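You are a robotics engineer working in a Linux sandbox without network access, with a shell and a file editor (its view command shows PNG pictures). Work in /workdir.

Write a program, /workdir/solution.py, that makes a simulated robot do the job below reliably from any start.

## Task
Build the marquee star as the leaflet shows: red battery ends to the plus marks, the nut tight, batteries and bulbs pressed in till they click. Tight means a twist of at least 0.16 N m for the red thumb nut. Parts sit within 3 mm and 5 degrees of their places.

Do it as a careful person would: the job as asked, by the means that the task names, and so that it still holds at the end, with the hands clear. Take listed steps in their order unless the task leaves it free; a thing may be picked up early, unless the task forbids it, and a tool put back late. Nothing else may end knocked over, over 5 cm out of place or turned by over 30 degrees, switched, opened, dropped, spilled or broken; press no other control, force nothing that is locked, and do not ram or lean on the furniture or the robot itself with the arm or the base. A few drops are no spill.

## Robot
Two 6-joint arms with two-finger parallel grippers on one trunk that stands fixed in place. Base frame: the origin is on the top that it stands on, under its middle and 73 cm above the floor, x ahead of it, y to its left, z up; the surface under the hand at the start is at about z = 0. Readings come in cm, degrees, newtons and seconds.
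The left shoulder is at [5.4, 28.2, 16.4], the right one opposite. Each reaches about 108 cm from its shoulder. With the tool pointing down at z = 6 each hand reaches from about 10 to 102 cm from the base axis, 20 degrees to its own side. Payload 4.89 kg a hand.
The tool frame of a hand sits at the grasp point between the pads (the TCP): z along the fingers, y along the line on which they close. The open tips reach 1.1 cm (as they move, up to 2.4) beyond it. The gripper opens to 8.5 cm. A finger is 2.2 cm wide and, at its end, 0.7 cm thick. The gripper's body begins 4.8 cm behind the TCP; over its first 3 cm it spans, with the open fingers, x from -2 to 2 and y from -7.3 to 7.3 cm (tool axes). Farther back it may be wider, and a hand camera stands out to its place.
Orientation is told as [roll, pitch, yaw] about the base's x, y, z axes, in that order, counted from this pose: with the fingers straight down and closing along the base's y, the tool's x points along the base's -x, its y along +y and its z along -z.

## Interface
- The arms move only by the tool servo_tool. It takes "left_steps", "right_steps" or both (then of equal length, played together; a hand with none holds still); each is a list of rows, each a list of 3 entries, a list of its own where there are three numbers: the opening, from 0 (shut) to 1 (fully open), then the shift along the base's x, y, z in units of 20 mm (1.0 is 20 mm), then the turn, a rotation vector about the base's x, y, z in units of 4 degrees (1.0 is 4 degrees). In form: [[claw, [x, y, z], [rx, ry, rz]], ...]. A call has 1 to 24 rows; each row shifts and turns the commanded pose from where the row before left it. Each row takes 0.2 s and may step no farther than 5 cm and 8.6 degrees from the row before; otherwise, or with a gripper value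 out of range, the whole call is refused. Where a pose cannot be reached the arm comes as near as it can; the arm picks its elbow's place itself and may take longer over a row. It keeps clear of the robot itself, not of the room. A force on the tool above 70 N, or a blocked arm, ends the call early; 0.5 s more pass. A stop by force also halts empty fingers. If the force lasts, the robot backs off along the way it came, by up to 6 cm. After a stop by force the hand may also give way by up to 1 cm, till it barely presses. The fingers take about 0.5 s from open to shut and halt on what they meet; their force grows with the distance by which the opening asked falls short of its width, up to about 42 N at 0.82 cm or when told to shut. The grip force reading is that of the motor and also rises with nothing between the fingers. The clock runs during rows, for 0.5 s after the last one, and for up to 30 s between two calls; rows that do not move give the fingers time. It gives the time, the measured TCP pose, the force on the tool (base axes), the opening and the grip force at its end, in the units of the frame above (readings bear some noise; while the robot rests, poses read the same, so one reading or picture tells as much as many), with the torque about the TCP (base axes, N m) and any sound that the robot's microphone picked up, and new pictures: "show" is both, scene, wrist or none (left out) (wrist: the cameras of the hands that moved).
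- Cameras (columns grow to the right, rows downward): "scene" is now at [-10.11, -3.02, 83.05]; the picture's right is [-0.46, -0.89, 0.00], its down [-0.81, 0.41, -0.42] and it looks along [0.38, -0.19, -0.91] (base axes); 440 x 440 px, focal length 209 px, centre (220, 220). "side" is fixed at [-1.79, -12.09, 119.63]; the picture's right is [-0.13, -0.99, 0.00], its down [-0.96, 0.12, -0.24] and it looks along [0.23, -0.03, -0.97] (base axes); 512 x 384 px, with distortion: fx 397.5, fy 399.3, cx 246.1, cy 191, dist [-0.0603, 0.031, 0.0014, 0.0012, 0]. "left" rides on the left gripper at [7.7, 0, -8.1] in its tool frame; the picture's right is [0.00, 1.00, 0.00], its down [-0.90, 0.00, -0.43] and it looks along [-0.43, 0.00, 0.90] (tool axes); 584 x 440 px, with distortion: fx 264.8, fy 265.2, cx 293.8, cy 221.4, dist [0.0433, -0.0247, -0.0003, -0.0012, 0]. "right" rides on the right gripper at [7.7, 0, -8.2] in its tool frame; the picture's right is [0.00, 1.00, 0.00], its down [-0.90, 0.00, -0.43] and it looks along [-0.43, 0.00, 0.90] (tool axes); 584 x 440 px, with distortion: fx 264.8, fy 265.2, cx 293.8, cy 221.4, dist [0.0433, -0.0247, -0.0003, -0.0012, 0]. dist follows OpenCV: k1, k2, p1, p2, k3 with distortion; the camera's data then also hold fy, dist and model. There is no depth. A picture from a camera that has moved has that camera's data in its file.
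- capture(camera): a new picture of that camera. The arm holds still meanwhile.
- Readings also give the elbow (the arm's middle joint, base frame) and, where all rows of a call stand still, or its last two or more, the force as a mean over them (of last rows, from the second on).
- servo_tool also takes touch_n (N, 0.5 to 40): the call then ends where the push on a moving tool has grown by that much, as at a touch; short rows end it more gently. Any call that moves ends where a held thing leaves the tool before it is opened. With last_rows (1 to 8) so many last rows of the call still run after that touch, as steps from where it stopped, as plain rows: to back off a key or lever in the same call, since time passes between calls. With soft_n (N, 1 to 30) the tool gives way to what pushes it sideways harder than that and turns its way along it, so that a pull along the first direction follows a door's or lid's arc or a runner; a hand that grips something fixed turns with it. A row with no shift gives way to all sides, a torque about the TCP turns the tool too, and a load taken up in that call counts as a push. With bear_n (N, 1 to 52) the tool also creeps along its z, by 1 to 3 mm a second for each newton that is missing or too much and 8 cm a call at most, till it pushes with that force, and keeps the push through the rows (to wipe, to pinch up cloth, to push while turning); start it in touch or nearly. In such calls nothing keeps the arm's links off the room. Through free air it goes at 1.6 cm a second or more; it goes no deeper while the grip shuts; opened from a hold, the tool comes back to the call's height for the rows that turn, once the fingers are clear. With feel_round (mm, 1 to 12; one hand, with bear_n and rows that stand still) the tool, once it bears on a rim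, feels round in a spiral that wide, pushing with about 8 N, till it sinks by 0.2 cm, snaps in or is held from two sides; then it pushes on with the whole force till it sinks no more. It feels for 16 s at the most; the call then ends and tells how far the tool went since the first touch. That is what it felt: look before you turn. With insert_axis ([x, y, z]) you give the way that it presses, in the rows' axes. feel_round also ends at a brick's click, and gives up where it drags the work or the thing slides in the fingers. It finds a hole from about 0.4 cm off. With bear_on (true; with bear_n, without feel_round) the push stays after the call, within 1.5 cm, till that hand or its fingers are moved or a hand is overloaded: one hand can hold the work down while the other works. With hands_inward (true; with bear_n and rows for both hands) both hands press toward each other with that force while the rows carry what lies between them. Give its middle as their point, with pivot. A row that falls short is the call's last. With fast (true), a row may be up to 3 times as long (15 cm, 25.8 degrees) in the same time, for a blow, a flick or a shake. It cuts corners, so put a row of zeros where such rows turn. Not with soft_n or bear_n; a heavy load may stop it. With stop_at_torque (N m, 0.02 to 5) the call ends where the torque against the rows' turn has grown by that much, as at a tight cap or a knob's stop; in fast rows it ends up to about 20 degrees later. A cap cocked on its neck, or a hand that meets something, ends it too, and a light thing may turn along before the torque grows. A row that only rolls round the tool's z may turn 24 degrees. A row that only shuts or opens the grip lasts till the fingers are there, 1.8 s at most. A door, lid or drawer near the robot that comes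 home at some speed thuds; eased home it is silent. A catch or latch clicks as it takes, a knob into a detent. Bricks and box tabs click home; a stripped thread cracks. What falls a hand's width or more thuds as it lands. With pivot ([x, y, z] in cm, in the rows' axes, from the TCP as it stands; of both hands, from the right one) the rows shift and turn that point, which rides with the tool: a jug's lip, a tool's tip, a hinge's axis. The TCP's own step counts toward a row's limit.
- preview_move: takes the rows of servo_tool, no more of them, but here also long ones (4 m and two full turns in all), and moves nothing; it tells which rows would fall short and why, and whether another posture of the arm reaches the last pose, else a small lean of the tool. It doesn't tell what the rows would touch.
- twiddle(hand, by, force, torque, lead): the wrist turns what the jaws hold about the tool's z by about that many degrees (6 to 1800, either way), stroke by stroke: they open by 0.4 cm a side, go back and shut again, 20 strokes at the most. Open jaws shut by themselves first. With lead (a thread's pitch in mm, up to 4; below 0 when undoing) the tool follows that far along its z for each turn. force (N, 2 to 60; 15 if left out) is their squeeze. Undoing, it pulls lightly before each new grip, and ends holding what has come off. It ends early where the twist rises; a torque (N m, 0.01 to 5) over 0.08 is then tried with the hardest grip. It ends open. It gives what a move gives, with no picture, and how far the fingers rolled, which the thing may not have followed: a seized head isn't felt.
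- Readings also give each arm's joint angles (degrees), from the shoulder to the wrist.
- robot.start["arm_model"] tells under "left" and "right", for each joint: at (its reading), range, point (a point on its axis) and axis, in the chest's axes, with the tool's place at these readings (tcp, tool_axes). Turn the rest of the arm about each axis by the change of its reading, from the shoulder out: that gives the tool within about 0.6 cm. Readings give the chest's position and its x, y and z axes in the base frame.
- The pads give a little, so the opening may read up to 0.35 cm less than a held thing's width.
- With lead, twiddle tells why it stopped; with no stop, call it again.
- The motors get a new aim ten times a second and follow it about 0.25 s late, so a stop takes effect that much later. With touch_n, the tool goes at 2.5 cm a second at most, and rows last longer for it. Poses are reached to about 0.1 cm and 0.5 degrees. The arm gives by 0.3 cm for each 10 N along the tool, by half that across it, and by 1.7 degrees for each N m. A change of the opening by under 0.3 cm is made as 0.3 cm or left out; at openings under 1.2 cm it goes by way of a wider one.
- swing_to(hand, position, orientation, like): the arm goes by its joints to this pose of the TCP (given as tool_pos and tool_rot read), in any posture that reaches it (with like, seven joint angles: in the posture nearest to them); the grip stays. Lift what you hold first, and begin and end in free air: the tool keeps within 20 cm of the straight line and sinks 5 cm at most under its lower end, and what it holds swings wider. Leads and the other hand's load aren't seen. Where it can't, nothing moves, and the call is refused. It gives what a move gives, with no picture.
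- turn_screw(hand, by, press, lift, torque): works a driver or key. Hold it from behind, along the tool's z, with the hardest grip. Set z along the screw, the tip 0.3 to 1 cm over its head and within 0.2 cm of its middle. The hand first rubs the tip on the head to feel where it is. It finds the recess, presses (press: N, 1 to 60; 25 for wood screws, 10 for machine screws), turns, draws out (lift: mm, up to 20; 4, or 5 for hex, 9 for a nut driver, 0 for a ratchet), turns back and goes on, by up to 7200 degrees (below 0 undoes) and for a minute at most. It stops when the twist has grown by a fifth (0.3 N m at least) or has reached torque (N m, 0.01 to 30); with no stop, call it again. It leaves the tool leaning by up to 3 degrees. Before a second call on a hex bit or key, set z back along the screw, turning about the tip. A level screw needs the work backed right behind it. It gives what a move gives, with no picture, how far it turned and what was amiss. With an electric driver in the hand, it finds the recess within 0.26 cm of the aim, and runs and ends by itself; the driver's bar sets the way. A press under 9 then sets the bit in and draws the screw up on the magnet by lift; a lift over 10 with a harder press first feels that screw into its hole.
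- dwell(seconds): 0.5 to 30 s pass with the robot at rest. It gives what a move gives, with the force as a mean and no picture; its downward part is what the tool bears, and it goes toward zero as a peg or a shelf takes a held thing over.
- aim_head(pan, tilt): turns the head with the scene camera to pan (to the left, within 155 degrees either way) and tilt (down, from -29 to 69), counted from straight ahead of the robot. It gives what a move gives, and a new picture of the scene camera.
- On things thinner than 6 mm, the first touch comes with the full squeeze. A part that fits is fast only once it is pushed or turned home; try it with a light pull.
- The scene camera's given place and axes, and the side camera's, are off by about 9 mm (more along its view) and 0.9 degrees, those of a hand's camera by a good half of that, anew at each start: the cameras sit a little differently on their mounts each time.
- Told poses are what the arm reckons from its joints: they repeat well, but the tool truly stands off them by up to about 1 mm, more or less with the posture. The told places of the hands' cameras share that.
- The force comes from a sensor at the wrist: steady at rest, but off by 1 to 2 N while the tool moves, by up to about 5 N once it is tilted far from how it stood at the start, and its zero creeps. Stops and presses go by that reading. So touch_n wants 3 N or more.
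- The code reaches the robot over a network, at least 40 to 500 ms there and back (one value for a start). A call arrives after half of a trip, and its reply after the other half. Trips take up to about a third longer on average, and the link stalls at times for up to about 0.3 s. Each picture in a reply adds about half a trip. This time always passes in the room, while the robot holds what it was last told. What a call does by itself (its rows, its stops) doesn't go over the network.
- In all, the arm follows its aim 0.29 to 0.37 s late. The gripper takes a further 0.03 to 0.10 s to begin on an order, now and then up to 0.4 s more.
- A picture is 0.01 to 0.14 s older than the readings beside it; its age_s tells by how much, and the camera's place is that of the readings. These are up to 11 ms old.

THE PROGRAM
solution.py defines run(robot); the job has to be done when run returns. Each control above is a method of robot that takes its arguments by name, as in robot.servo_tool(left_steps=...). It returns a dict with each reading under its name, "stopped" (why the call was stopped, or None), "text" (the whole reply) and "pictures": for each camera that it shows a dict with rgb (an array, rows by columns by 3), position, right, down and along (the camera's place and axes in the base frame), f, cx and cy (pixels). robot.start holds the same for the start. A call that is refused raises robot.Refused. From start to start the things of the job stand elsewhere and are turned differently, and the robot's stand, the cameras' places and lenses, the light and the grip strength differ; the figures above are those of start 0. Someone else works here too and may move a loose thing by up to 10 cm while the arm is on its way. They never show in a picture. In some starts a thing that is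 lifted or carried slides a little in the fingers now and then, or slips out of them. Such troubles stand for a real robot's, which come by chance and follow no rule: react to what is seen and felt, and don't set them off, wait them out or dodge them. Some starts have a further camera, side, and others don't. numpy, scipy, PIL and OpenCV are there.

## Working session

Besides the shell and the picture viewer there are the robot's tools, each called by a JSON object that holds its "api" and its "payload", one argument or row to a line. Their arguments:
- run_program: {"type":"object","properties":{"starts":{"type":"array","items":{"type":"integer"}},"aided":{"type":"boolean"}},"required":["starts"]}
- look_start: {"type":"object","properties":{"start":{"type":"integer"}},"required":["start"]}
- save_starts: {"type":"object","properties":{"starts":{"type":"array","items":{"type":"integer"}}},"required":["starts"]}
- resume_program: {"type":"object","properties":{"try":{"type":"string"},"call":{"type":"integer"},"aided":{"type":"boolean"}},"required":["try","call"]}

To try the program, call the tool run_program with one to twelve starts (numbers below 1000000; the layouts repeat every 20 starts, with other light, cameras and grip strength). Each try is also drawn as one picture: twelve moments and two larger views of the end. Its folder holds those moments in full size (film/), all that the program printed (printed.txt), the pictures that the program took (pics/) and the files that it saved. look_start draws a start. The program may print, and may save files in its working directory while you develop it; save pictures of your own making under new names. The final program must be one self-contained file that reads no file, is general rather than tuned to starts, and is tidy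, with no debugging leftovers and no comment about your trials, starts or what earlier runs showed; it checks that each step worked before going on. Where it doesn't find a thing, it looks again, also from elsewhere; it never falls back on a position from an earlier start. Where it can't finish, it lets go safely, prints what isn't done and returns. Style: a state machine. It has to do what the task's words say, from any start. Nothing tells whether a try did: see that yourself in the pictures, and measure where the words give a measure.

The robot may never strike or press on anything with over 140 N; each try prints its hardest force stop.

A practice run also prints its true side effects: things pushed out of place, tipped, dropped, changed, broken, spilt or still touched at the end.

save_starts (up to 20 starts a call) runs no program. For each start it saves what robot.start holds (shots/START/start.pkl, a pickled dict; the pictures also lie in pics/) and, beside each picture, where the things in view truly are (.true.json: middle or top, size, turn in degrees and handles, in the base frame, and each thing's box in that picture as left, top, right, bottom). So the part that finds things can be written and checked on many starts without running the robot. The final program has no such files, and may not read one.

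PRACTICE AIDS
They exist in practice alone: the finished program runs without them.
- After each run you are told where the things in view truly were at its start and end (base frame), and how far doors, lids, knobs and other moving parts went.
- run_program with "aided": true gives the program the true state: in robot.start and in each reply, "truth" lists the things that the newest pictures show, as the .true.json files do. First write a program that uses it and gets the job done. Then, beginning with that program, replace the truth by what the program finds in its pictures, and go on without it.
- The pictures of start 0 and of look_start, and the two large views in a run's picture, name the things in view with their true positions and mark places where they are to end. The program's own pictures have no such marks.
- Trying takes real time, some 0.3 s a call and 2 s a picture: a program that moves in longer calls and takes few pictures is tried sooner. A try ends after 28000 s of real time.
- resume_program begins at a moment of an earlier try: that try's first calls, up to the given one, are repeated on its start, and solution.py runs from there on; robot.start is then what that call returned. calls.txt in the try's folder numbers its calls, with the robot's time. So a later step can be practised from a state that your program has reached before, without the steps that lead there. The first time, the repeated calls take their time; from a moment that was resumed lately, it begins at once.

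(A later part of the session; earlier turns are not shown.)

{"api": "run_program", "payload": {
  "starts": [0],
  "aided": true
}}

```text
start 0: the program ran to its end; ended at 32 s after 16 calls; force stops 0; side effects: none; picture: runs/003_start0/film.png
truly, at the start (base frame, cm): battery keeper middle [20.2, 10.5, 1.9], turned -90.0 degrees; star face middle [24.4, -63.1, 1.8], turned 93.0 degrees; glitter rosette middle [47.9, 1.5, 1.4], turned -110.0 degrees; teal battery middle [38.0, -10.6, 1.6], turned 167.0 degrees; teal battery middle [22.5, 20.5, 0.7], turned -47.0 degrees; red thumb nut middle [45.6, 14.0, 1.6], turned -40.0 degrees; red bulb middle [11.2, -3.7, 0.9], turned -80.0 degrees; red bulb middle [22.1, 0.9, 1.8], turned 172.0 degrees; red bulb middle [23.2, -3.2, 1.8], turned 99.0 degrees; red bulb middle [40.1, 6.1, 1.8], turned 25.0 degrees; red bulb middle [10.4, -0.3, 0.9], turned 39.0 degrees; gold bulb middle [37.5, -4.9, 1.8], turned -113.0 degrees; gold bulb middle [25.4, 16.7, 0.9], turned 161.0 degrees; gold bulb middle [35.5, 22.7, 0.9], turned -175.0 degrees; gold bulb middle [18.5, 6.2, 1.8], turned 144.0 degrees; gold bulb middle [34.8, 11.5, 1.8], turned 174.0 degrees
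truly, at the end (base frame, cm): battery keeper middle [20.2, 10.5, 1.9], turned -90.0 degrees; star face middle [24.4, -63.1, 1.8], turned 93.0 degrees; glitter rosette middle [47.9, 1.5, 1.4], turned -110.0 degrees; teal battery middle [38.0, -10.6, 1.6], turned 167.0 degrees; teal battery middle [22.5, 20.5, 0.7], turned -47.0 degrees; red thumb nut middle [45.6, 14.0, 1.6], turned -40.0 degrees; red bulb middle [11.2, -3.7, 0.9], turned -80.0 degrees; red bulb middle [22.1, 0.9, 1.8], turned 172.0 degrees; red bulb middle [23.2, -3.2, 1.8], turned 99.0 degrees; red bulb middle [40.1, 6.1, 1.8], turned 25.0 degrees; red bulb middle [10.4, -0.3, 0.9], turned 39.0 degrees; gold bulb middle [37.5, -4.9, 1.8], turned -113.0 degrees; gold bulb middle [25.4, 16.7, 0.9], turned 161.0 degrees; gold bulb middle [35.5, 22.7, 0.9], turned -175.0 degrees; gold bulb middle [18.5, 6.2, 1.8], turned 144.0 degrees; gold bulb middle [34.8, 11.5, 1.8], turned 174.0 degrees
9] [0.2, -14.6, 0.0] None [16.0, -6.9, 0.0, 122.0, 129.2, 93.8, 15.5]
right [47, -34, 21] [0, -15, 0] -> [46.99, -33.97, 21.01] [0.2, -15.1, 0.0] None [-9.3, -17.7, 0.0, 130.3, 127.6, 87.4, -9.0]
right [35, -26, 20] [0, 0, 0] -> [34.99, -26.03, 20.04] [-0.2, -0.3, 0.0] None [5.0, -24.3, 0.0, 130.5, 106.5, 90.2, 5.0]
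right [30, -26, 10] [0, 0, 0] -> [30.02, -26.01, 10.01] [-0.1, -0.1, 0.0] None [6.1, -24.5, 0.0, 146.7, 122.3, 90.1, 6.0]
right [35, -26, 10] [0, 25, 0] -> [35.07, -25.98, 9.97] [0.2, 25.3, 0.2] None [3.7, -0.8, 0.0, 126.3, 100.3, 88.3, 3.2]
right [27, -63, 14] [0, 0, 0] -> [26.98, -62.98, 14.0] [0.1, -0.3, -0.2] None [-72.2, -27.1, 0.0, 141.3, 114.2, 89.7, -72.0]
right [30, -63, 8] [0, 20, 0] -> [30.0, -63.03, 7.93] [-0.2, 20.3, 0.0] None [-53.2, -3.9, 0.0, 135.5, 119.3, 106.2, -51.5]
left [30, 10, 20] [0, 0, 0] -> [30.04, 9.97, 20.08] [0.0, -0.1, 0.1] None [33.6, -12.3, 0.0, 122.7, 110.5, 90.0, 33.7]
left [24, 8, 8] [0, 0, 0] -> [23.95, 8.01, 7.99] [0.0, 0.0, 0.1] None [41.8, -3.7, 0.0, 136.5, 132.8, 90.0, 41.9]
left [42, 6, 8] [0, 0, 0] -> [42.07, 5.97, 7.99] [-0.1, 0.1, 0.1] None [29.7, 12.9, 0.0, 117.9, 130.7, 89.9, 29.7]
left [38, -6, 7] [0, 0, 0] -> [37.97, -5.94, 6.98] [0.3, 0.0, -0.2] None [42.9, 21.7, 0.0, 107.4, 128.8, 90.3, 42.7]
t: 32.0
left_tool_pos: [37.97, -5.94, 6.98]
left_tool_rot: [0.3, 0.0, -0.2]
left_wrist_force: [-0.2, 0.3, -0.4]
left_moment: [-0.04, -0.01, 0.01]
left_grip_width: 8.53
left_gripper_force: 0.0
left_joint angles: [42.9, 21.7, 0.0, 107.4, 128.8, 90.3, 42.7]
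left_elbow: [17.0, 30.78, 55.88]
right_tool_pos: [29.96, -63.02, 7.93]
right_tool_rot: [-0.2, 20.2, 0.0]
right_wrist_force: [0.2, 0.1, -0.4]
right_moment: [0.0, 0.02, 0.01]
right_grip_width: 8.53
right_gripper_force: 0.0
right_joint angles: [-53.3, -4.0, 0.0, 135.6, 119.4, 106.2, -51.6]
right_elbow: [4.8, -39.22, 58.78]
left joints allow a turn about the tool's z of: [210.0, -130.0]
chest position: [0.01, 0.01, 16.39]
chest axes: [[1.0, 0.0, 0.0], [0.0, 1.0, 0.0], [0.0, 0.0, 1.0]]
head pan, tilt: [-27.2, 64.9]
dict_keys(['stopped', 'text', 't', 'left_tool_pos', 'left_tool_rot', 'left_wrist_force', 'left_moment', 'left_grip_width', 'left_gripper_force', 'left_joint angles', 'left_elbow', 'right_tool_pos', 'right_tool_rot', 'right_wrist_force', 'right_moment', 'right_grip_width', 'right_gripper_force', 'right_joint angles', 'right_elbow', "left joints allow a turn about the tool's z of", 'chest position', 'chest axes', 'head pan, tilt', 'truth', 'pictures'])
```

```bash
cd /workdir; ls runs/003_start0 runs/003_start0/pics; cat runs/003_start0/calls.txt | cut -c1-200; head -c 2500 runs/003_start0/printed.txt
```

```text
runs/003_start0:
calls.txt
film
film.png
pics
printed.txt
solution.py

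runs/003_start0/pics:
000_left.json
000_left.png
000_right.json
000_right.png
000_scene.json
000_scene.png
000_side.json
000_side.png
001_right.json
001_right.png
002_right.json
002_right.png
003_right.json
003_right.png
005_right.json
005_right.png
006_right.json
006_right.png
007_right.json
007_right.png
008_right.json
008_right.png
010_right.json
010_right.png
011_right.json
011_right.png
012_right.json
012_right.png
014_right.json
014_right.png
015_right.json
015_right.png
016_left.json
016_left.png
018_left.json
018_left.png
019_left.json
019_left.png
020_left.json
020_left.png
020_scene.json
020_scene.png
1 1.7 s servo_tool
2 3.3 s servo_tool
3 5.0 s servo_tool
4 6.6 s servo_tool
5 8.4 s servo_tool
6 10.0 s servo_tool
7 12.1 s servo_tool
8 14.1 s servo_tool
9 15.8 s servo_tool
10 17.8 s servo_tool
11 21.0 s servo_tool
12 22.7 s servo_tool
13 25.9 s servo_tool
14 27.9 s servo_tool
15 30.0 s servo_tool
16 32.0 s servo_tool
['Refused', '__class__', '__copy__', '__deepcopy__', '__delattr__', '__dict__', '__dir__', '__doc__', '__eq__', '__firstlineno__', '__format__', '__ge__', '__getattr__', '__getattribute__', '__getstate__', '__gt__', '__hash__', '__init__', '__init_subclass__', '__le__', '__lt__', '__module__', '__ne__', '__new__', '__reduce__', '__reduce_ex__', '__repr__', '__setattr__', '__sizeof__', '__static_attributes__', '__str__', '__subclasshook__', '__weakref__', '_answer', '_n', 'start']
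right [38, -26, 25] [0, 0, 0] -> [38.05, -26.0, 24.98] [0.0, -0.1, 0.0] None [4.6, -21.3, 0.0, 121.3, 100.2, 90.0, 4.5]
right [42, -26, 22] [0, -15, 0] -> [41.91, -26.05, 22.01] [-0.1, -14.8, 0.0] None [4.9, -21.6, 0.0, 131.0, 124.2, 91.3, 4.7]
right [45, -34, 14] [0, -15, 0] -> [45.0, -33.94, 14.01] [0.0, -15.0, 0.0] None [-9.6, -14.5, 0.0, 139.9, 140.1, 87.5, -9.3]
right [45, -26, 14] [0, -15, 0] -> [45.07, -26.06, 14.03] [-0.3, -15.1, 0.0] None [4.5, -9.6, 0.0, 136.4, 141.8, 91.4, 4.4]
right [45, -18, 14] [0, -15, 0] -> [45.02, -17.96, 13.98] [0.2, -15.2, -0.1] None [16.9, -3.3, 0.0, 131.1, 142.4, 94.2, 16.5]
right [47, -18, 21] [0, -15, 0] -> [46.95, -18.0, 20.99] [0.2, -14.6, 0.0] None [16.0, -6.9, 0.0, 122.0, 129.2, 93.8, 15.5]
right [47, -34, 21] [0, -15, 0] -> [46.99, -33.97, 21.01] [0.2, -15.1, 0.0] None [-9.3, -17.7, 0.0, 130.3, 127.6, 87.4, -9.0]
right [35, -26, 20] [0, 0, 0] -> [34.99, -26.03, 20.04] [-0.2, -0.3, 0.0] None [5.0, -24.3, 0.0, 130.5, 106.5, 90.2, 5.0]
right [30, -26, 10] [0, 0, 0] -> [30.02, -26.01, 10.01] [-0.1, -0.1, 0.0] None [6.1, -24.5, 0.0, 146.7, 122.3, 90.1, 6.0]
right [35, -26, 10] [0, 25, 0] -> [35.07, -25.98, 9.97] [0.2, 25.3, 0.2] None [3.7, -0.8, 0.0, 126.3, 100.3, 88.3, 3.2]
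right [27, -63, 14] [0, 0, 0] -> [26.98, -62.98, 14.0] [0.1, -0.3, -0.2] None [-72.2, -27.1, 0.0, 141.3, 114.2, 89.7, -72.0]
right [30, -63, 8] [0, 20, 0] -> [30.0, -63.03, 7.93] [-0.2, 20.3, 0.0] None [-53.2, -3.9, 0.0, 135.5, 119.3, 106.2, -51.5]
left [30, 10, 20] [0, 0, 0] -> [30.04, 9.97, 20.08] [0.0, -0.1, 0.1] None [33.6, -12.3, 0.0, 122.7, 110.5, 90.0, 33.7]
left [24, 8, 8] [0, 0, 0] -> [23.95, 8.01, 7.99] [0.0, 0.0, 0.1] None [41.8, -3.7, 0.0, 136.5, 132.8, 90.0, 41.9]
left [42, 6, 8] [0, 0, 0] -> [42.07, 5.97, 7.99] [-0.1, 0.1, 0.1] None [29.7, 12.9, 0.0, 117.9, 130.7, 89.9, 29.7]
left [38, -6, 7] [0, 0, 0] -> [37.97, -5.94, 6.98] [0.3, 0.0, -0.2] None [42.9, 21.7, 0.0, 107.4, 128.8, 90.3, 42.7]
t: 32.0
left_tool_pos: [37.97, -5.94, 6.98]
left_tool_rot: [0.3, 0.
```

View /workdir/runs/003_start0/film.png

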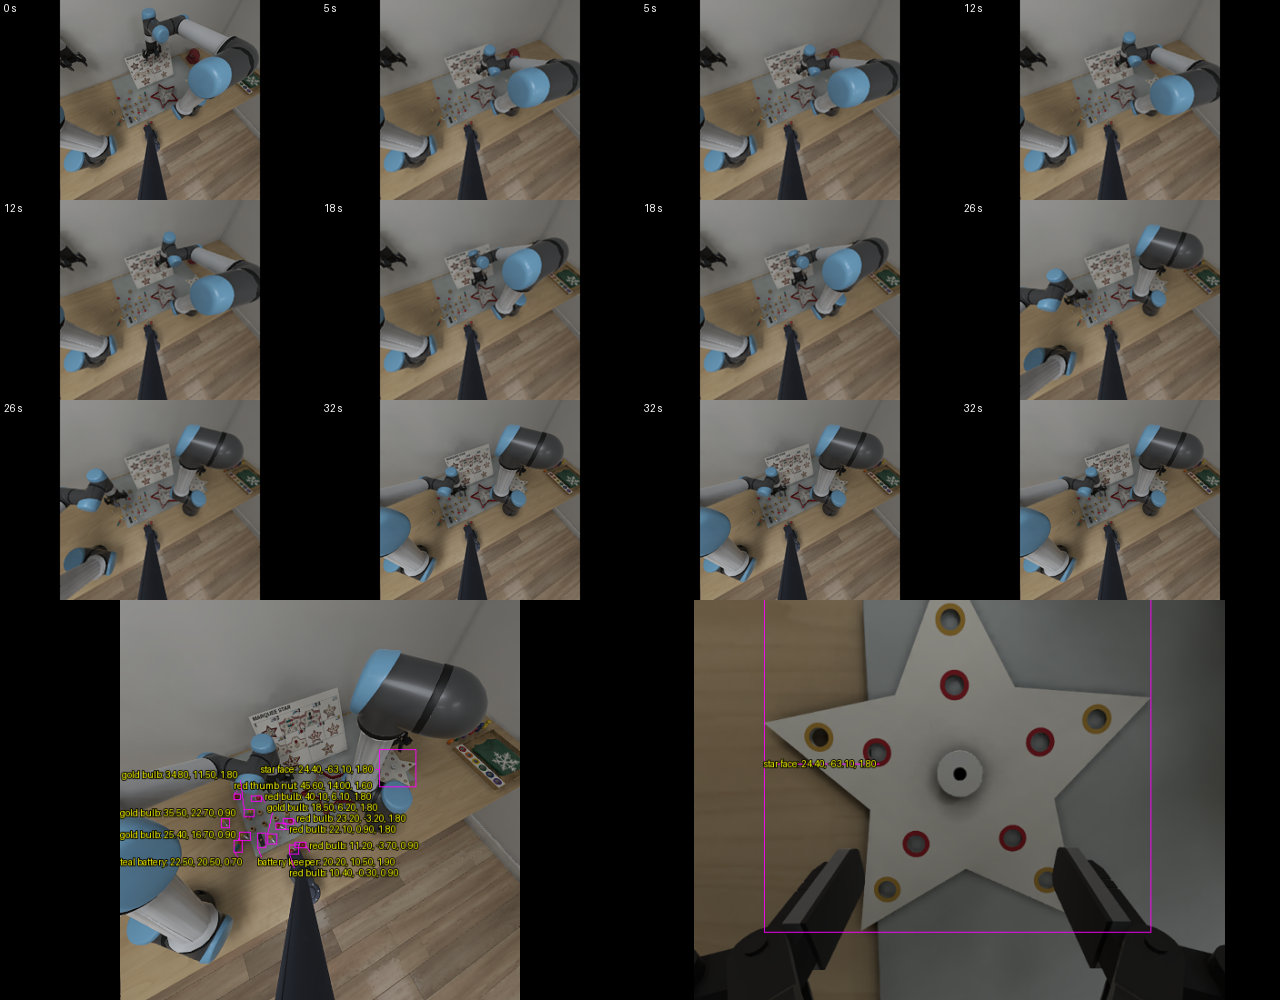

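```bash
cd /workdir; cat > dev/grid.py <<'E'
import sys,cv2,numpy as np
# usage: grid.py out cols scale rot files...
out,cols,sc,rot=sys.argv[1],int(sys.argv[2]),float(sys.argv[3]),int(sys.argv[4])
ims=[]
for f in sys.argv[5:]:
    im=cv2.imread(f)
    if rot: im=im[::-1,::-1]
    im=np.clip(im.astype(float)*1.35,0,255).astype(np.uint8)
    im=cv2.resize(im,None,fx=sc,fy=sc,interpolation=cv2.INTER_CUBIC)
    cv2.putText(im,f.split('/')[-1],(5,18),0,0.55,(0,255,255),1)
    ims.append(im)
h=max(i.shape[0] for i in ims); w=max(i.shape[1] for i in ims)
ims=[cv2.copyMakeBorder(i,0,h-i.shape[0],0,w-i.shape[1],0) for i in ims]
while len(ims)%cols: ims.append(np.zeros_like(ims[0]))
cv2.imwrite(out,np.vstack([np.hstack(ims[i:i+cols]) for i in range(0,len(ims),cols)]))
E
P=runs/003_start0/pics; python3 dev/grid.py view/a.png 2 1.6 1 $P/003_right.png $P/006_right.png $P/007_right.png $P/008_right.png;  python3 dev/grid.py view/b.png 2 1.6 0 $P/011_right.png $P/012_right.png $P/018_left.png $P/019_left.png
```

```text
(no output)
```

View /workdir/view/a.png

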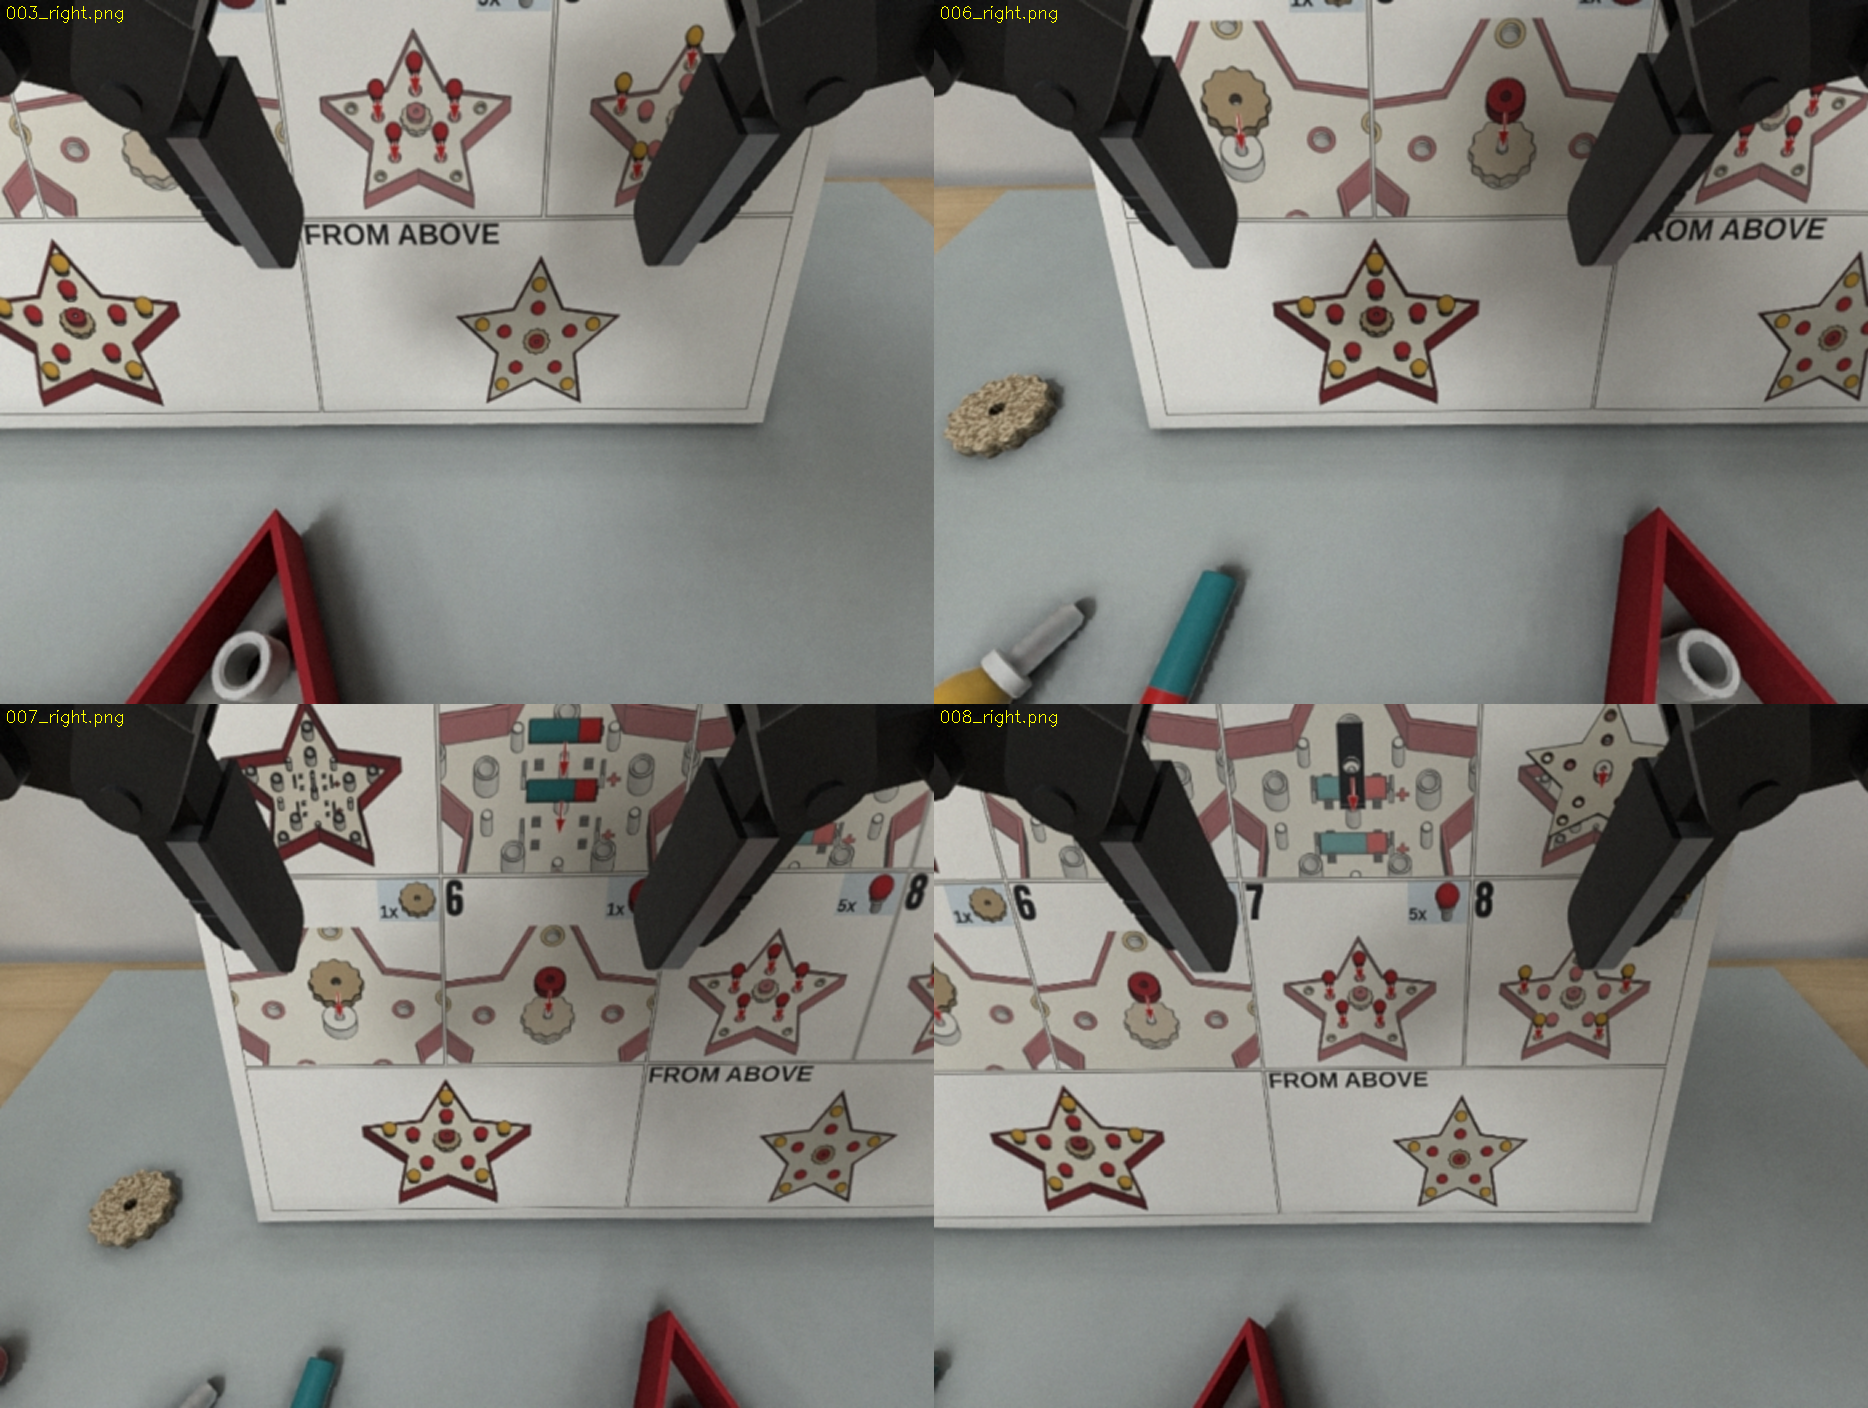

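View /workdir/view/b.png

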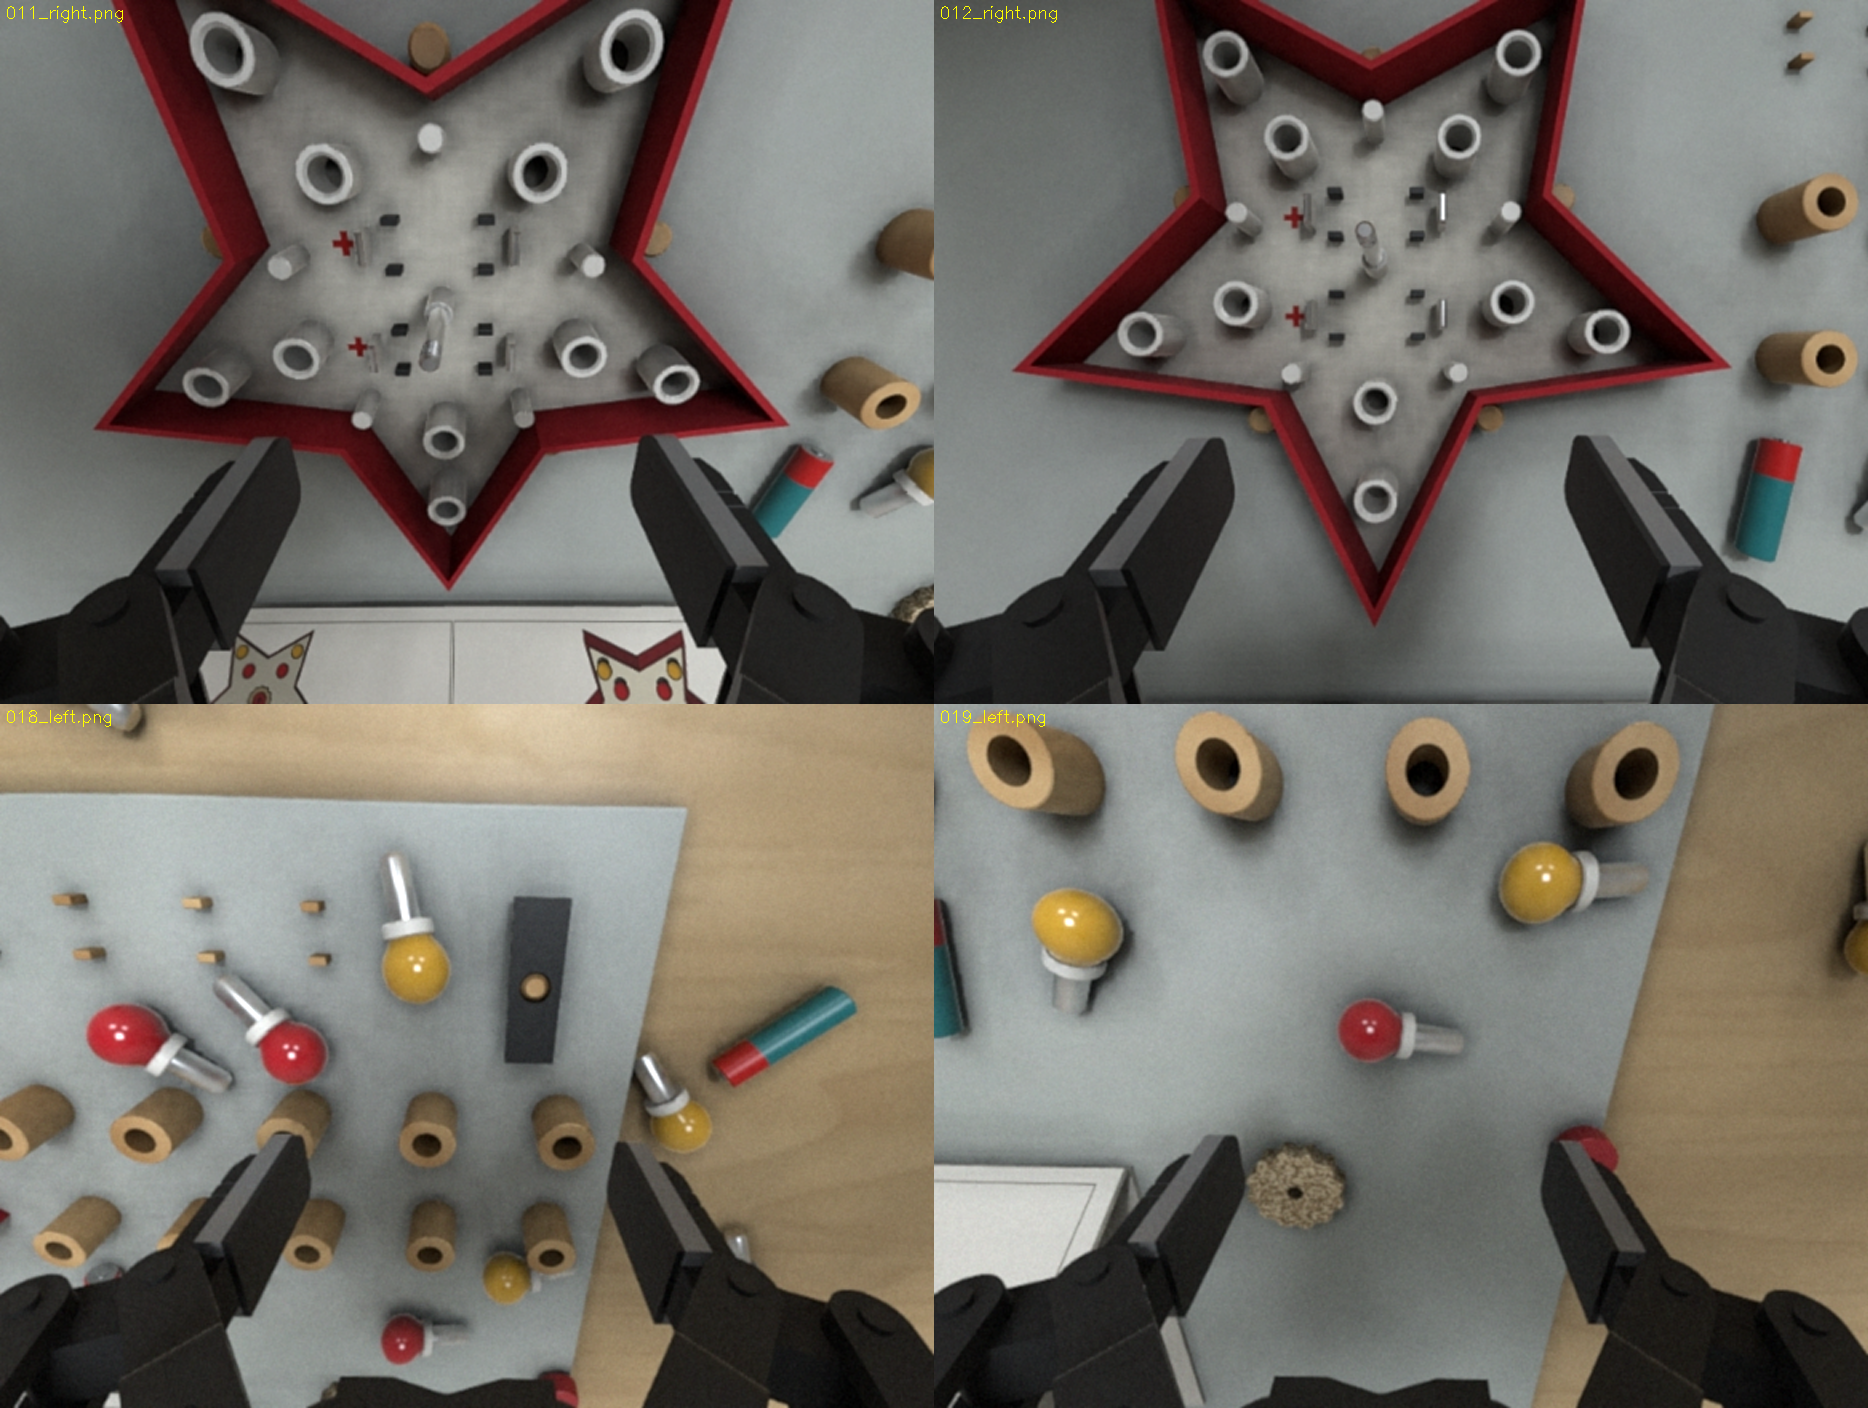

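```bash
cd /workdir; cat > dev/rect.py <<'E'
import pickle, cv2, numpy as np
def proj(p,X):
    d=X-p['position']; x=d@p['right']; y=d@p['down']; z=d@p['along']
    x=x/z;y=y/z
    if 'dist' in p:
        k1,k2,p1,p2,k3=p['dist']; r2=x*x+y*y; f=1+k1*r2+k2*r2*r2
        x,y=x*f+2*p1*x*y+p2*(r2+2*x*x), y*f+p1*(r2+2*y*y)+2*p2*x*y
    return p['f']*x+p['cx'], p.get('fy',p['f'])*y+p['cy']
ims=[]
for s in range(20):
    d=pickle.load(open(f'shots/{s}/start.pkl','rb')); p=d['pictures']['side']
    xs,ys=np.meshgrid(np.arange(72,2,-.25),np.arange(42,-78,-.25),indexing='ij')
    u,v=proj(p,np.stack([xs,ys,np.ones_like(xs)],-1))
    im=cv2.remap(p['rgb'][:,:,::-1].copy(),u.astype('f4'),v.astype('f4'),cv2.INTER_CUBIC)
    im=np.clip(im*1.3,0,255).astype('u1')
    cv2.putText(im,str(s),(5,25),0,0.8,(0,255,255),2); ims.append(im)
cv2.imwrite('view/a.png',np.vstack([np.hstack(ims[i:i+4]) for i in range(0,20,4)]))
E
python3 dev/rect.py
```

```text
(no output)
```

View /workdir/view/a.png

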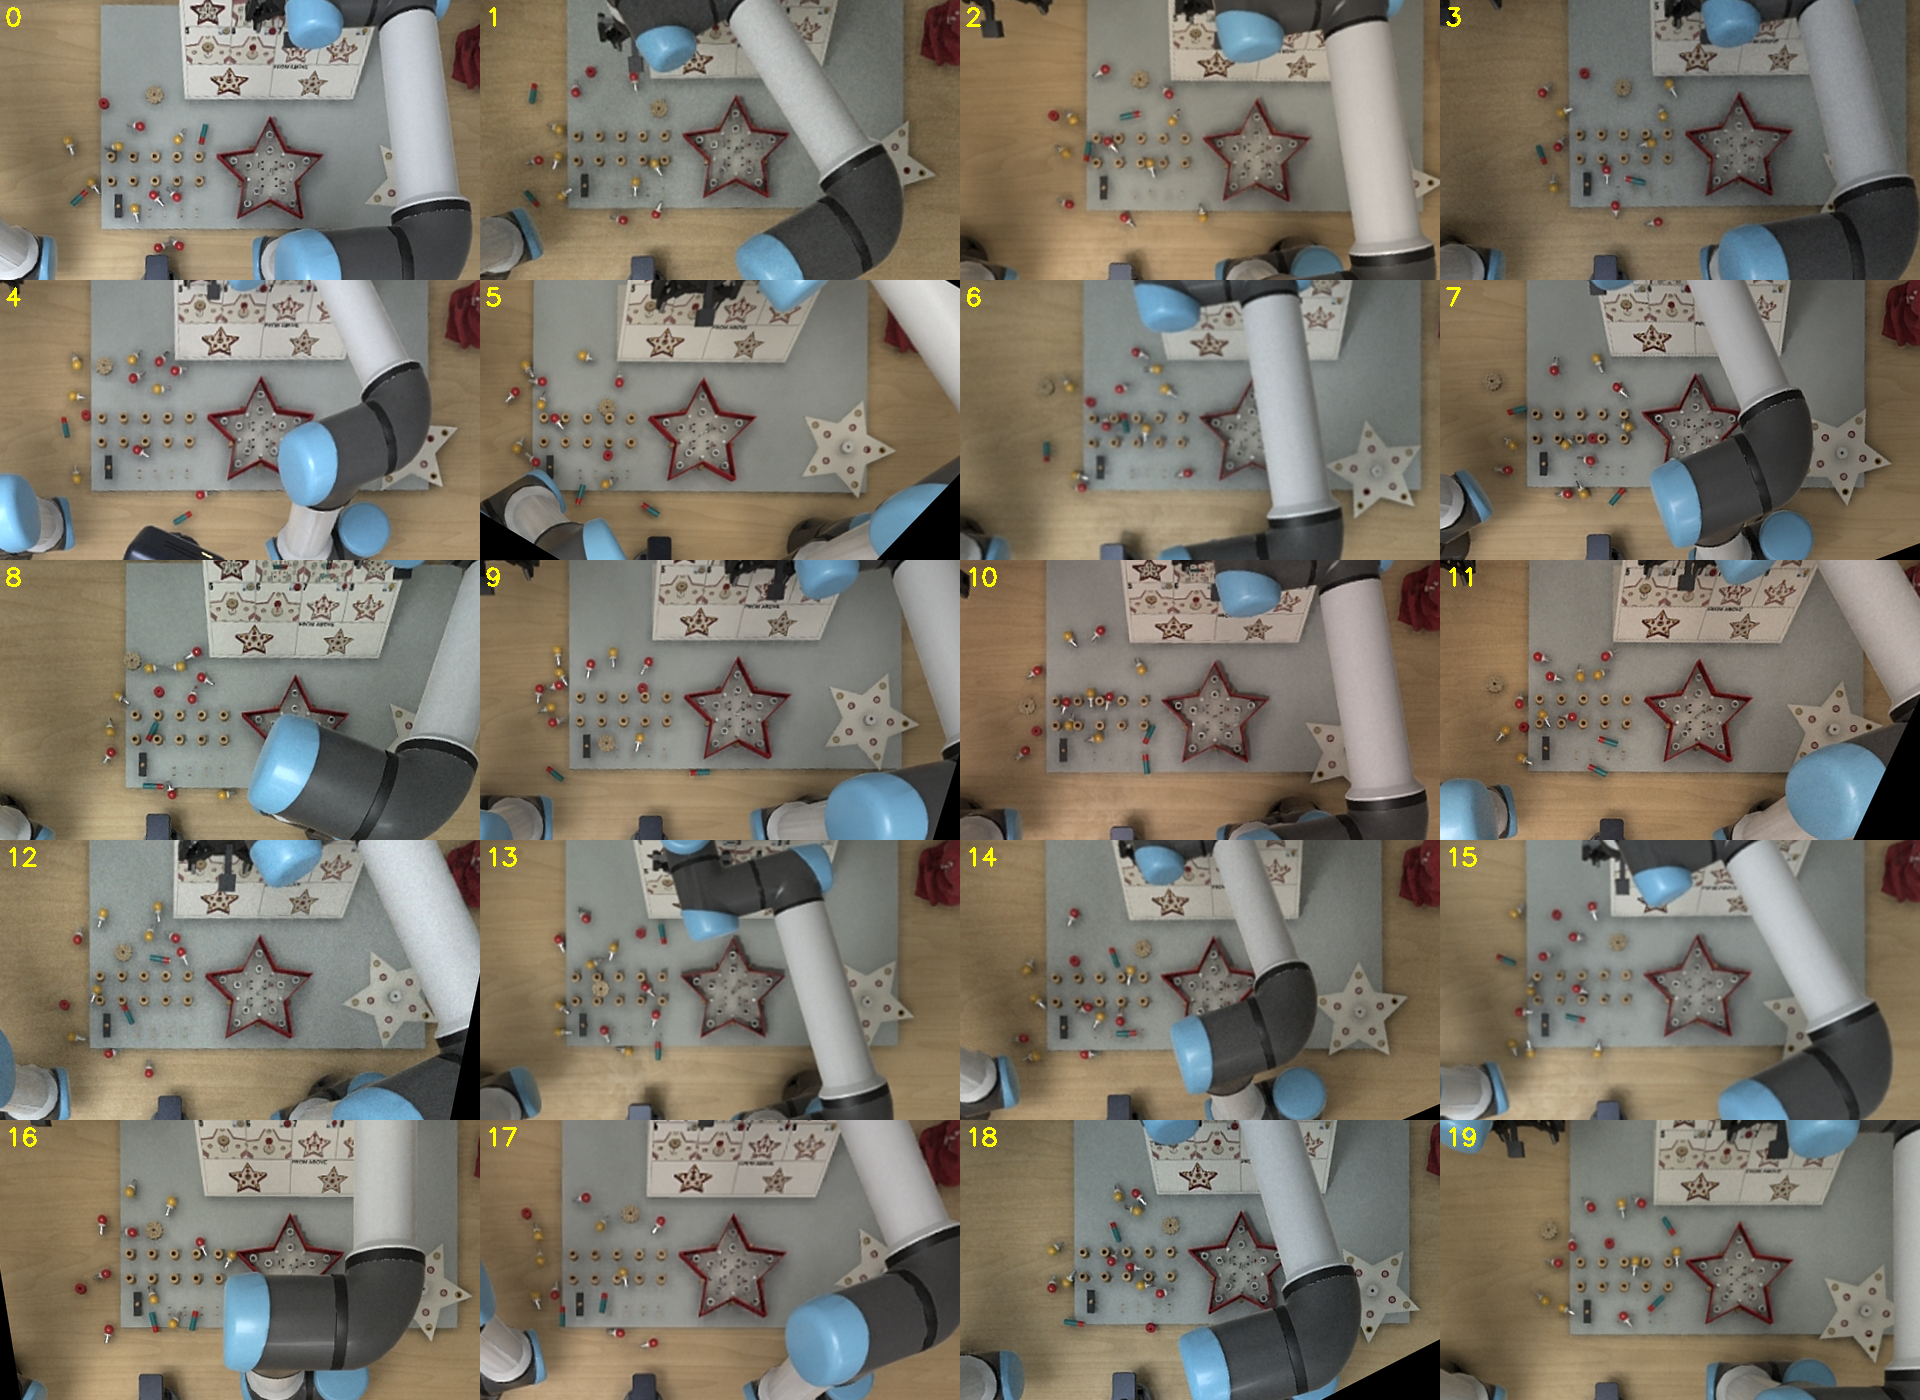

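```bash
cd /workdir; cat > dev/exbase.py <<'E'
import numpy as np, cv2, pickle
from scipy.spatial.transform import Rotation as Rot
R0=np.diag([-1.,1,-1])
def rmat(rpy): return Rot.from_euler('xyz',rpy,degrees=True).as_matrix()@R0
def rz(a): return Rot.from_euler('z',a,degrees=True).as_matrix()
def ry(a): return Rot.from_euler('y',a,degrees=True).as_matrix()
def rx(a): return Rot.from_euler('x',a,degrees=True).as_matrix()
class H:
    def __init__(s,robot):
        s.r=robot; s.last=robot.start; s.log=[]; s.claw={'left':1,'right':1}
    def keep(s,tag):
        s.log.append((tag,s.last))
    def save(s):
        pickle.dump(s.log,open('log.pkl','wb'))
    def pose(s,hand): return np.array(s.last[hand+'_tool_pos']), rmat(s.last[hand+'_tool_rot'])
    def rep(s,hand,tag=''):
        L=s.last
        print(tag,hand,'t',L['t'],L[hand+'_tool_pos'],L[hand+'_tool_rot'],'F',L[hand+'_wrist_force'],'M',L[hand+'_moment'],'w',L[hand+'_grip_width'],L[hand+'_gripper_force'],L['stopped'],{k:v for k,v in L.items() if not (k.startswith(('left','right','chest','head')) or k in('t','text','stopped','truth','pictures'))})
    def go(s,hand,p,R=None,claw=None,show='none',tag=None,step=4,**kw):
        if claw is not None: s.claw[hand]=claw
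        p0,Ra=s.pose(hand)
        Rb=Ra if R is None else (rmat(R) if np.ndim(R)==1 else R)
        rv=Rot.from_matrix(Rb@Ra.T).as_rotvec(degrees=True); d=np.array(p)-p0
        n=int(max(np.linalg.norm(d)/step,np.linalg.norm(rv)/8)+1)
        rows=[[s.claw[hand],list(d/n/2),list(rv/n/4)]]*n
        while rows:
            part,rows=rows[:24],rows[24:]
            s.last=s.r.servo_tool(**{hand+'_steps':part},show=show if not rows else 'none',**kw)
            if s.last['stopped']: break
        s.rep(hand,tag or '')
        if show!='none': s.keep(tag)
        return s.last
    def rows(s,hand,rows,tag='',**kw):
        s.last=s.r.servo_tool(**{hand+'_steps':rows},**kw); s.rep(hand,tag)
        if kw.get('show','none')!='none': s.keep(tag)
        return s.last
    def grip(s,hand,c,tag='grip',**kw):
        s.claw[hand]=c; return s.rows(hand,[[c,[0,0,0],[0,0,0]]],tag,**kw)
    def cap(s,cam,tag):
        r=s.r.capture(camera=cam); s.log.append((tag,{**s.last,**r})); return r
    def look(s,hand,target,dist,yaw,tilt,tag,up=0.25):
        R=rz(yaw)@ry(tilt)@R0
        ray=R@(np.array([-0.43,0,0.9])+up*np.array([0.9,0,0.43])); ray/=np.linalg.norm(ray)
        p=np.array(target)-ray*dist-R@np.array([7.7,0,-8.1])
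        return s.go(hand,p,R,show='wrist',tag=tag)
E
cat dev/exbase.py - > solution.py <<'E'
def run(robot):
    h=H(robot)
    h.go('right',[35,-26,25],[0,0,0])
    Z=[[1,[0,0,0],[0,0,0]]]
    for i in range(3): h.rows('right',Z,'zero')
    for i in range(4): h.rows('right',[[1,[0.02,0,0],[0,0,0]]],'+0.04x')
    for i in range(4): h.rows('right',[[1,[-0.02,0,0],[0,0,0]]],'-0.04x')
    for i in range(2): 
        h.rows('right',[[1,[0,2,0],[0,0,1]]]*2,'+8y'); h.rows('right',Z*3,'zero')
        h.rows('right',[[1,[0,-2,0],[0,0,-1]]]*2,'-8y'); h.rows('right',Z*3,'zero')
    T=[30.5,-26,2]
    for yaw,tilt,d in [(0,22,22),(0,0,22),(0,0,17),(45,10,20),(90,0,20),(90,25,20),(135,10,20),(90,-15,20),(0,-20,20),(-45,10,20),(-90,0,20),(-90,25,20),(-135,10,20),(-90,-15,20),(0,35,20)]:
        h.look('right',T,d,yaw,tilt,'tray')
    h.go('right',[35,-26,20],[0,0,0])
    h.go('right',[28,-60,20],[0,0,0])
    for yaw,tilt,d in [(0,22,22),(0,0,20),(-60,0,20),(-120,0,20),(-90,-25,20),(0,-20,20),(50,0,20)]:
        h.look('right',[24.4,-63.1,1.5],d,yaw,tilt,'face')
    h.go('right',[28,-60,25],[0,0,0])
    h.go('left',[40,10,25],[0,0,0])
    for yaw,tilt,d in [(0,22,24),(0,0,22),(-90,0,22),(-90,25,22),(-140,10,22),(0,-15,22),(60,10,22)]:
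        h.look('left',[27,2,1.5],d,yaw,tilt,'cups')
    for yaw,tilt,d in [(0,20,22),(-90,0,22),(-90,25,22),(-140,10,22)]:
        h.look('left',T,d,yaw,tilt,'trayL')
    h.go('left',[35,30,25],[0,0,0])
    r=robot.aim_head(pan=-20,tilt=60); h.log.append(('head',r))
    h.save()
E
```

```text
(no output)
```

{"api": "run_program", "payload": {
  "starts": [0],
  "aided": true
}}

```text
start 0: the program ran to its end; ended at 124 s after 59 calls; force stops 0; side effects: none; picture: runs/004_start0/film.png
truly, at the start (base frame, cm): battery keeper middle [20.2, 10.5, 1.9], turned -90.0 degrees; star face middle [24.4, -63.1, 1.8], turned 93.0 degrees; glitter rosette middle [47.9, 1.5, 1.4], turned -110.0 degrees; teal battery middle [38.0, -10.6, 1.6], turned 167.0 degrees; teal battery middle [22.5, 20.5, 0.7], turned -47.0 degrees; red thumb nut middle [45.6, 14.0, 1.6], turned -40.0 degrees; red bulb middle [11.2, -3.7, 0.9], turned -80.0 degrees; red bulb middle [22.1, 0.9, 1.8], turned 172.0 degrees; red bulb middle [23.2, -3.2, 1.8], turned 99.0 degrees; red bulb middle [40.1, 6.1, 1.8], turned 25.0 degrees; red bulb middle [10.4, -0.3, 0.9], turned 39.0 degrees; gold bulb middle [37.5, -4.9, 1.8], turned -113.0 degrees; gold bulb middle [25.4, 16.7, 0.9], turned 161.0 degrees; gold bulb middle [35.5, 22.7, 0.9], turned -175.0 degrees; gold bulb middle [18.5, 6.2, 1.8], turned 144.0 degrees; gold bulb middle [34.8, 11.5, 1.8], turned 174.0 degrees
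truly, at the end (base frame, cm): battery keeper middle [20.2, 10.5, 1.9], turned -90.0 degrees; star face middle [24.4, -63.1, 1.8], turned 93.0 degrees; glitter rosette middle [47.9, 1.5, 1.4], turned -110.0 degrees; teal battery middle [38.0, -10.6, 1.6], turned 167.0 degrees; teal battery middle [22.5, 20.5, 0.7], turned -47.0 degrees; red thumb nut middle [45.6, 14.0, 1.6], turned -40.0 degrees; red bulb middle [11.2, -3.7, 0.9], turned -80.0 degrees; red bulb middle [22.1, 0.9, 1.8], turned 172.0 degrees; red bulb middle [23.2, -3.2, 1.8], turned 99.0 degrees; red bulb middle [40.1, 6.1, 1.8], turned 25.0 degrees; red bulb middle [10.4, -0.3, 0.9], turned 39.0 degrees; gold bulb middle [37.5, -4.9, 1.8], turned -113.0 degrees; gold bulb middle [25.4, 16.7, 0.9], turned 161.0 degrees; gold bulb middle [35.5, 22.7, 0.9], turned -175.0 degrees; gold bulb middle [18.5, 6.2, 1.8], turned 144.0 degrees; gold bulb middle [34.8, 11.5, 1.8], turned 174.0 degrees
0.07, -0.01, 0.01] w 8.53 0.0 None {}
face right t 68.7 [32.56, -63.13, 12.76] [0.0, 22.2, 0.0] F [0.6, 0.0, -1.3] M [0.03, 0.13, 0.01] w 8.53 0.1 None {}
face right t 70.5 [28.11, -63.1, 13.01] [0.1, 0.0, 0.0] F [0.4, 0.1, 0.0] M [0.01, 0.04, 0.0] w 8.53 0.1 None {}
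face right t 73.2 [26.31, -66.3, 12.98] [0.0, 0.0, -60.1] F [0.0, 0.5, 0.0] M [-0.06, -0.01, 0.0] w 8.53 0.2 None {}
face right t 76.0 [22.45, -66.29, 13.0] [0.1, 0.1, -119.8] F [0.3, -0.2, 0.1] M [0.04, 0.04, -0.01] w 8.53 0.1 None {}
face right t 78.2 [24.42, -61.62, 13.54] [0.0, -25.1, -90.4] F [0.1, -1.2, 0.4] M [0.18, -0.03, 0.03] w 8.53 0.1 None {}
face right t 80.0 [24.39, -61.84, 13.49] [-0.9, -24.6, -75.7] F [0.3, -0.6, 1.2] M [0.15, 0.02, 0.03] w 8.53 0.2 None {}
face right t 84.4 [26.78, -60.22, 13.06] [0.0, -0.1, 49.7] F [-0.2, -0.2, 0.1] M [0.02, -0.05, 0.01] w 8.53 0.1 None {}
 right t 87.0 [27.97, -60.05, 25.01] [0.2, 0.0, 0.1] F [0.0, -0.1, -0.3] M [0.01, -0.01, -0.01] w 8.53 0.0 None {}
 left t 89.5 [40.01, 10.09, 25.04] [0.0, -0.1, 0.1] F [0.5, 0.1, 0.1] M [-0.01, 0.08, 0.01] w 8.53 0.1 None {}
cups left t 91.4 [35.44, 1.97, 14.7] [-0.1, 22.0, -0.1] F [1.6, 1.0, -0.3] M [-0.12, 0.23, 0.07] w 8.53 0.0 None {}
cups left t 93.1 [30.34, 2.01, 15.04] [-0.3, 0.0, -0.1] F [0.2, 0.2, 0.2] M [-0.01, 0.04, -0.01] w 8.53 0.0 None {}
cups left t 96.7 [27.03, -1.36, 14.9] [0.5, -0.1, -89.8] F [0.9, 0.9, 0.2] M [-0.13, 0.14, 0.01] w 8.53 0.1 None {}
cups left t 98.7 [26.9, -6.68, 12.22] [0.0, 25.1, -90.2] F [0.3, -1.1, 1.4] M [0.07, 0.04, 0.02] w 8.53 0.1 None {}
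cups left t 101.2 [22.79, -1.63, 14.26] [-0.1, 10.2, -139.8] F [0.1, -0.4, 0.7] M [0.06, 0.04, 0.0] w 8.53 0.0 None {}
cups left t 106.0 [26.67, 2.01, 15.34] [0.2, -15.1, -0.3] F [-0.8, -0.2, 0.2] M [0.01, -0.1, 0.0] w 8.53 0.1 None {}
cups left t 109.0 [29.83, 6.85, 14.13] [-0.1, 9.7, 60.1] F [0.9, 0.2, -0.4] M [-0.04, 0.12, 0.0] w 8.53 0.0 None {}
trayL left t 112.0 [38.2, -25.91, 13.46] [0.2, 20.3, 0.2] F [1.0, 0.2, -0.3] M [-0.02, 0.15, 0.03] w 8.53 0.0 None {}
trayL left t 115.1 [32.53, -28.47, 15.03] [-3.5, 4.7, -66.9] F [0.7, 0.4, 0.0] M [-0.05, 0.11, 0.01] w 8.53 0.0 None {}
trayL left t 116.5 [32.53, -28.47, 15.02] [-3.6, 4.7, -66.9] F [0.9, 0.5, 0.0] M [-0.06, 0.12, 0.01] w 8.53 0.0 None {}
trayL left t 117.8 [32.53, -28.47, 15.02] [-3.6, 4.7, -66.9] F [0.6, 0.3, -0.1] M [-0.03, 0.1, 0.01] w 8.53 0.2 None {}
 left t 122.0 [34.89, 30.01, 25.0] [-0.1, 0.1, 0.0] F [-0.4, -0.1, -0.5] M [0.02, -0.06, 0.01] w 8.53 0.1 None {}
```

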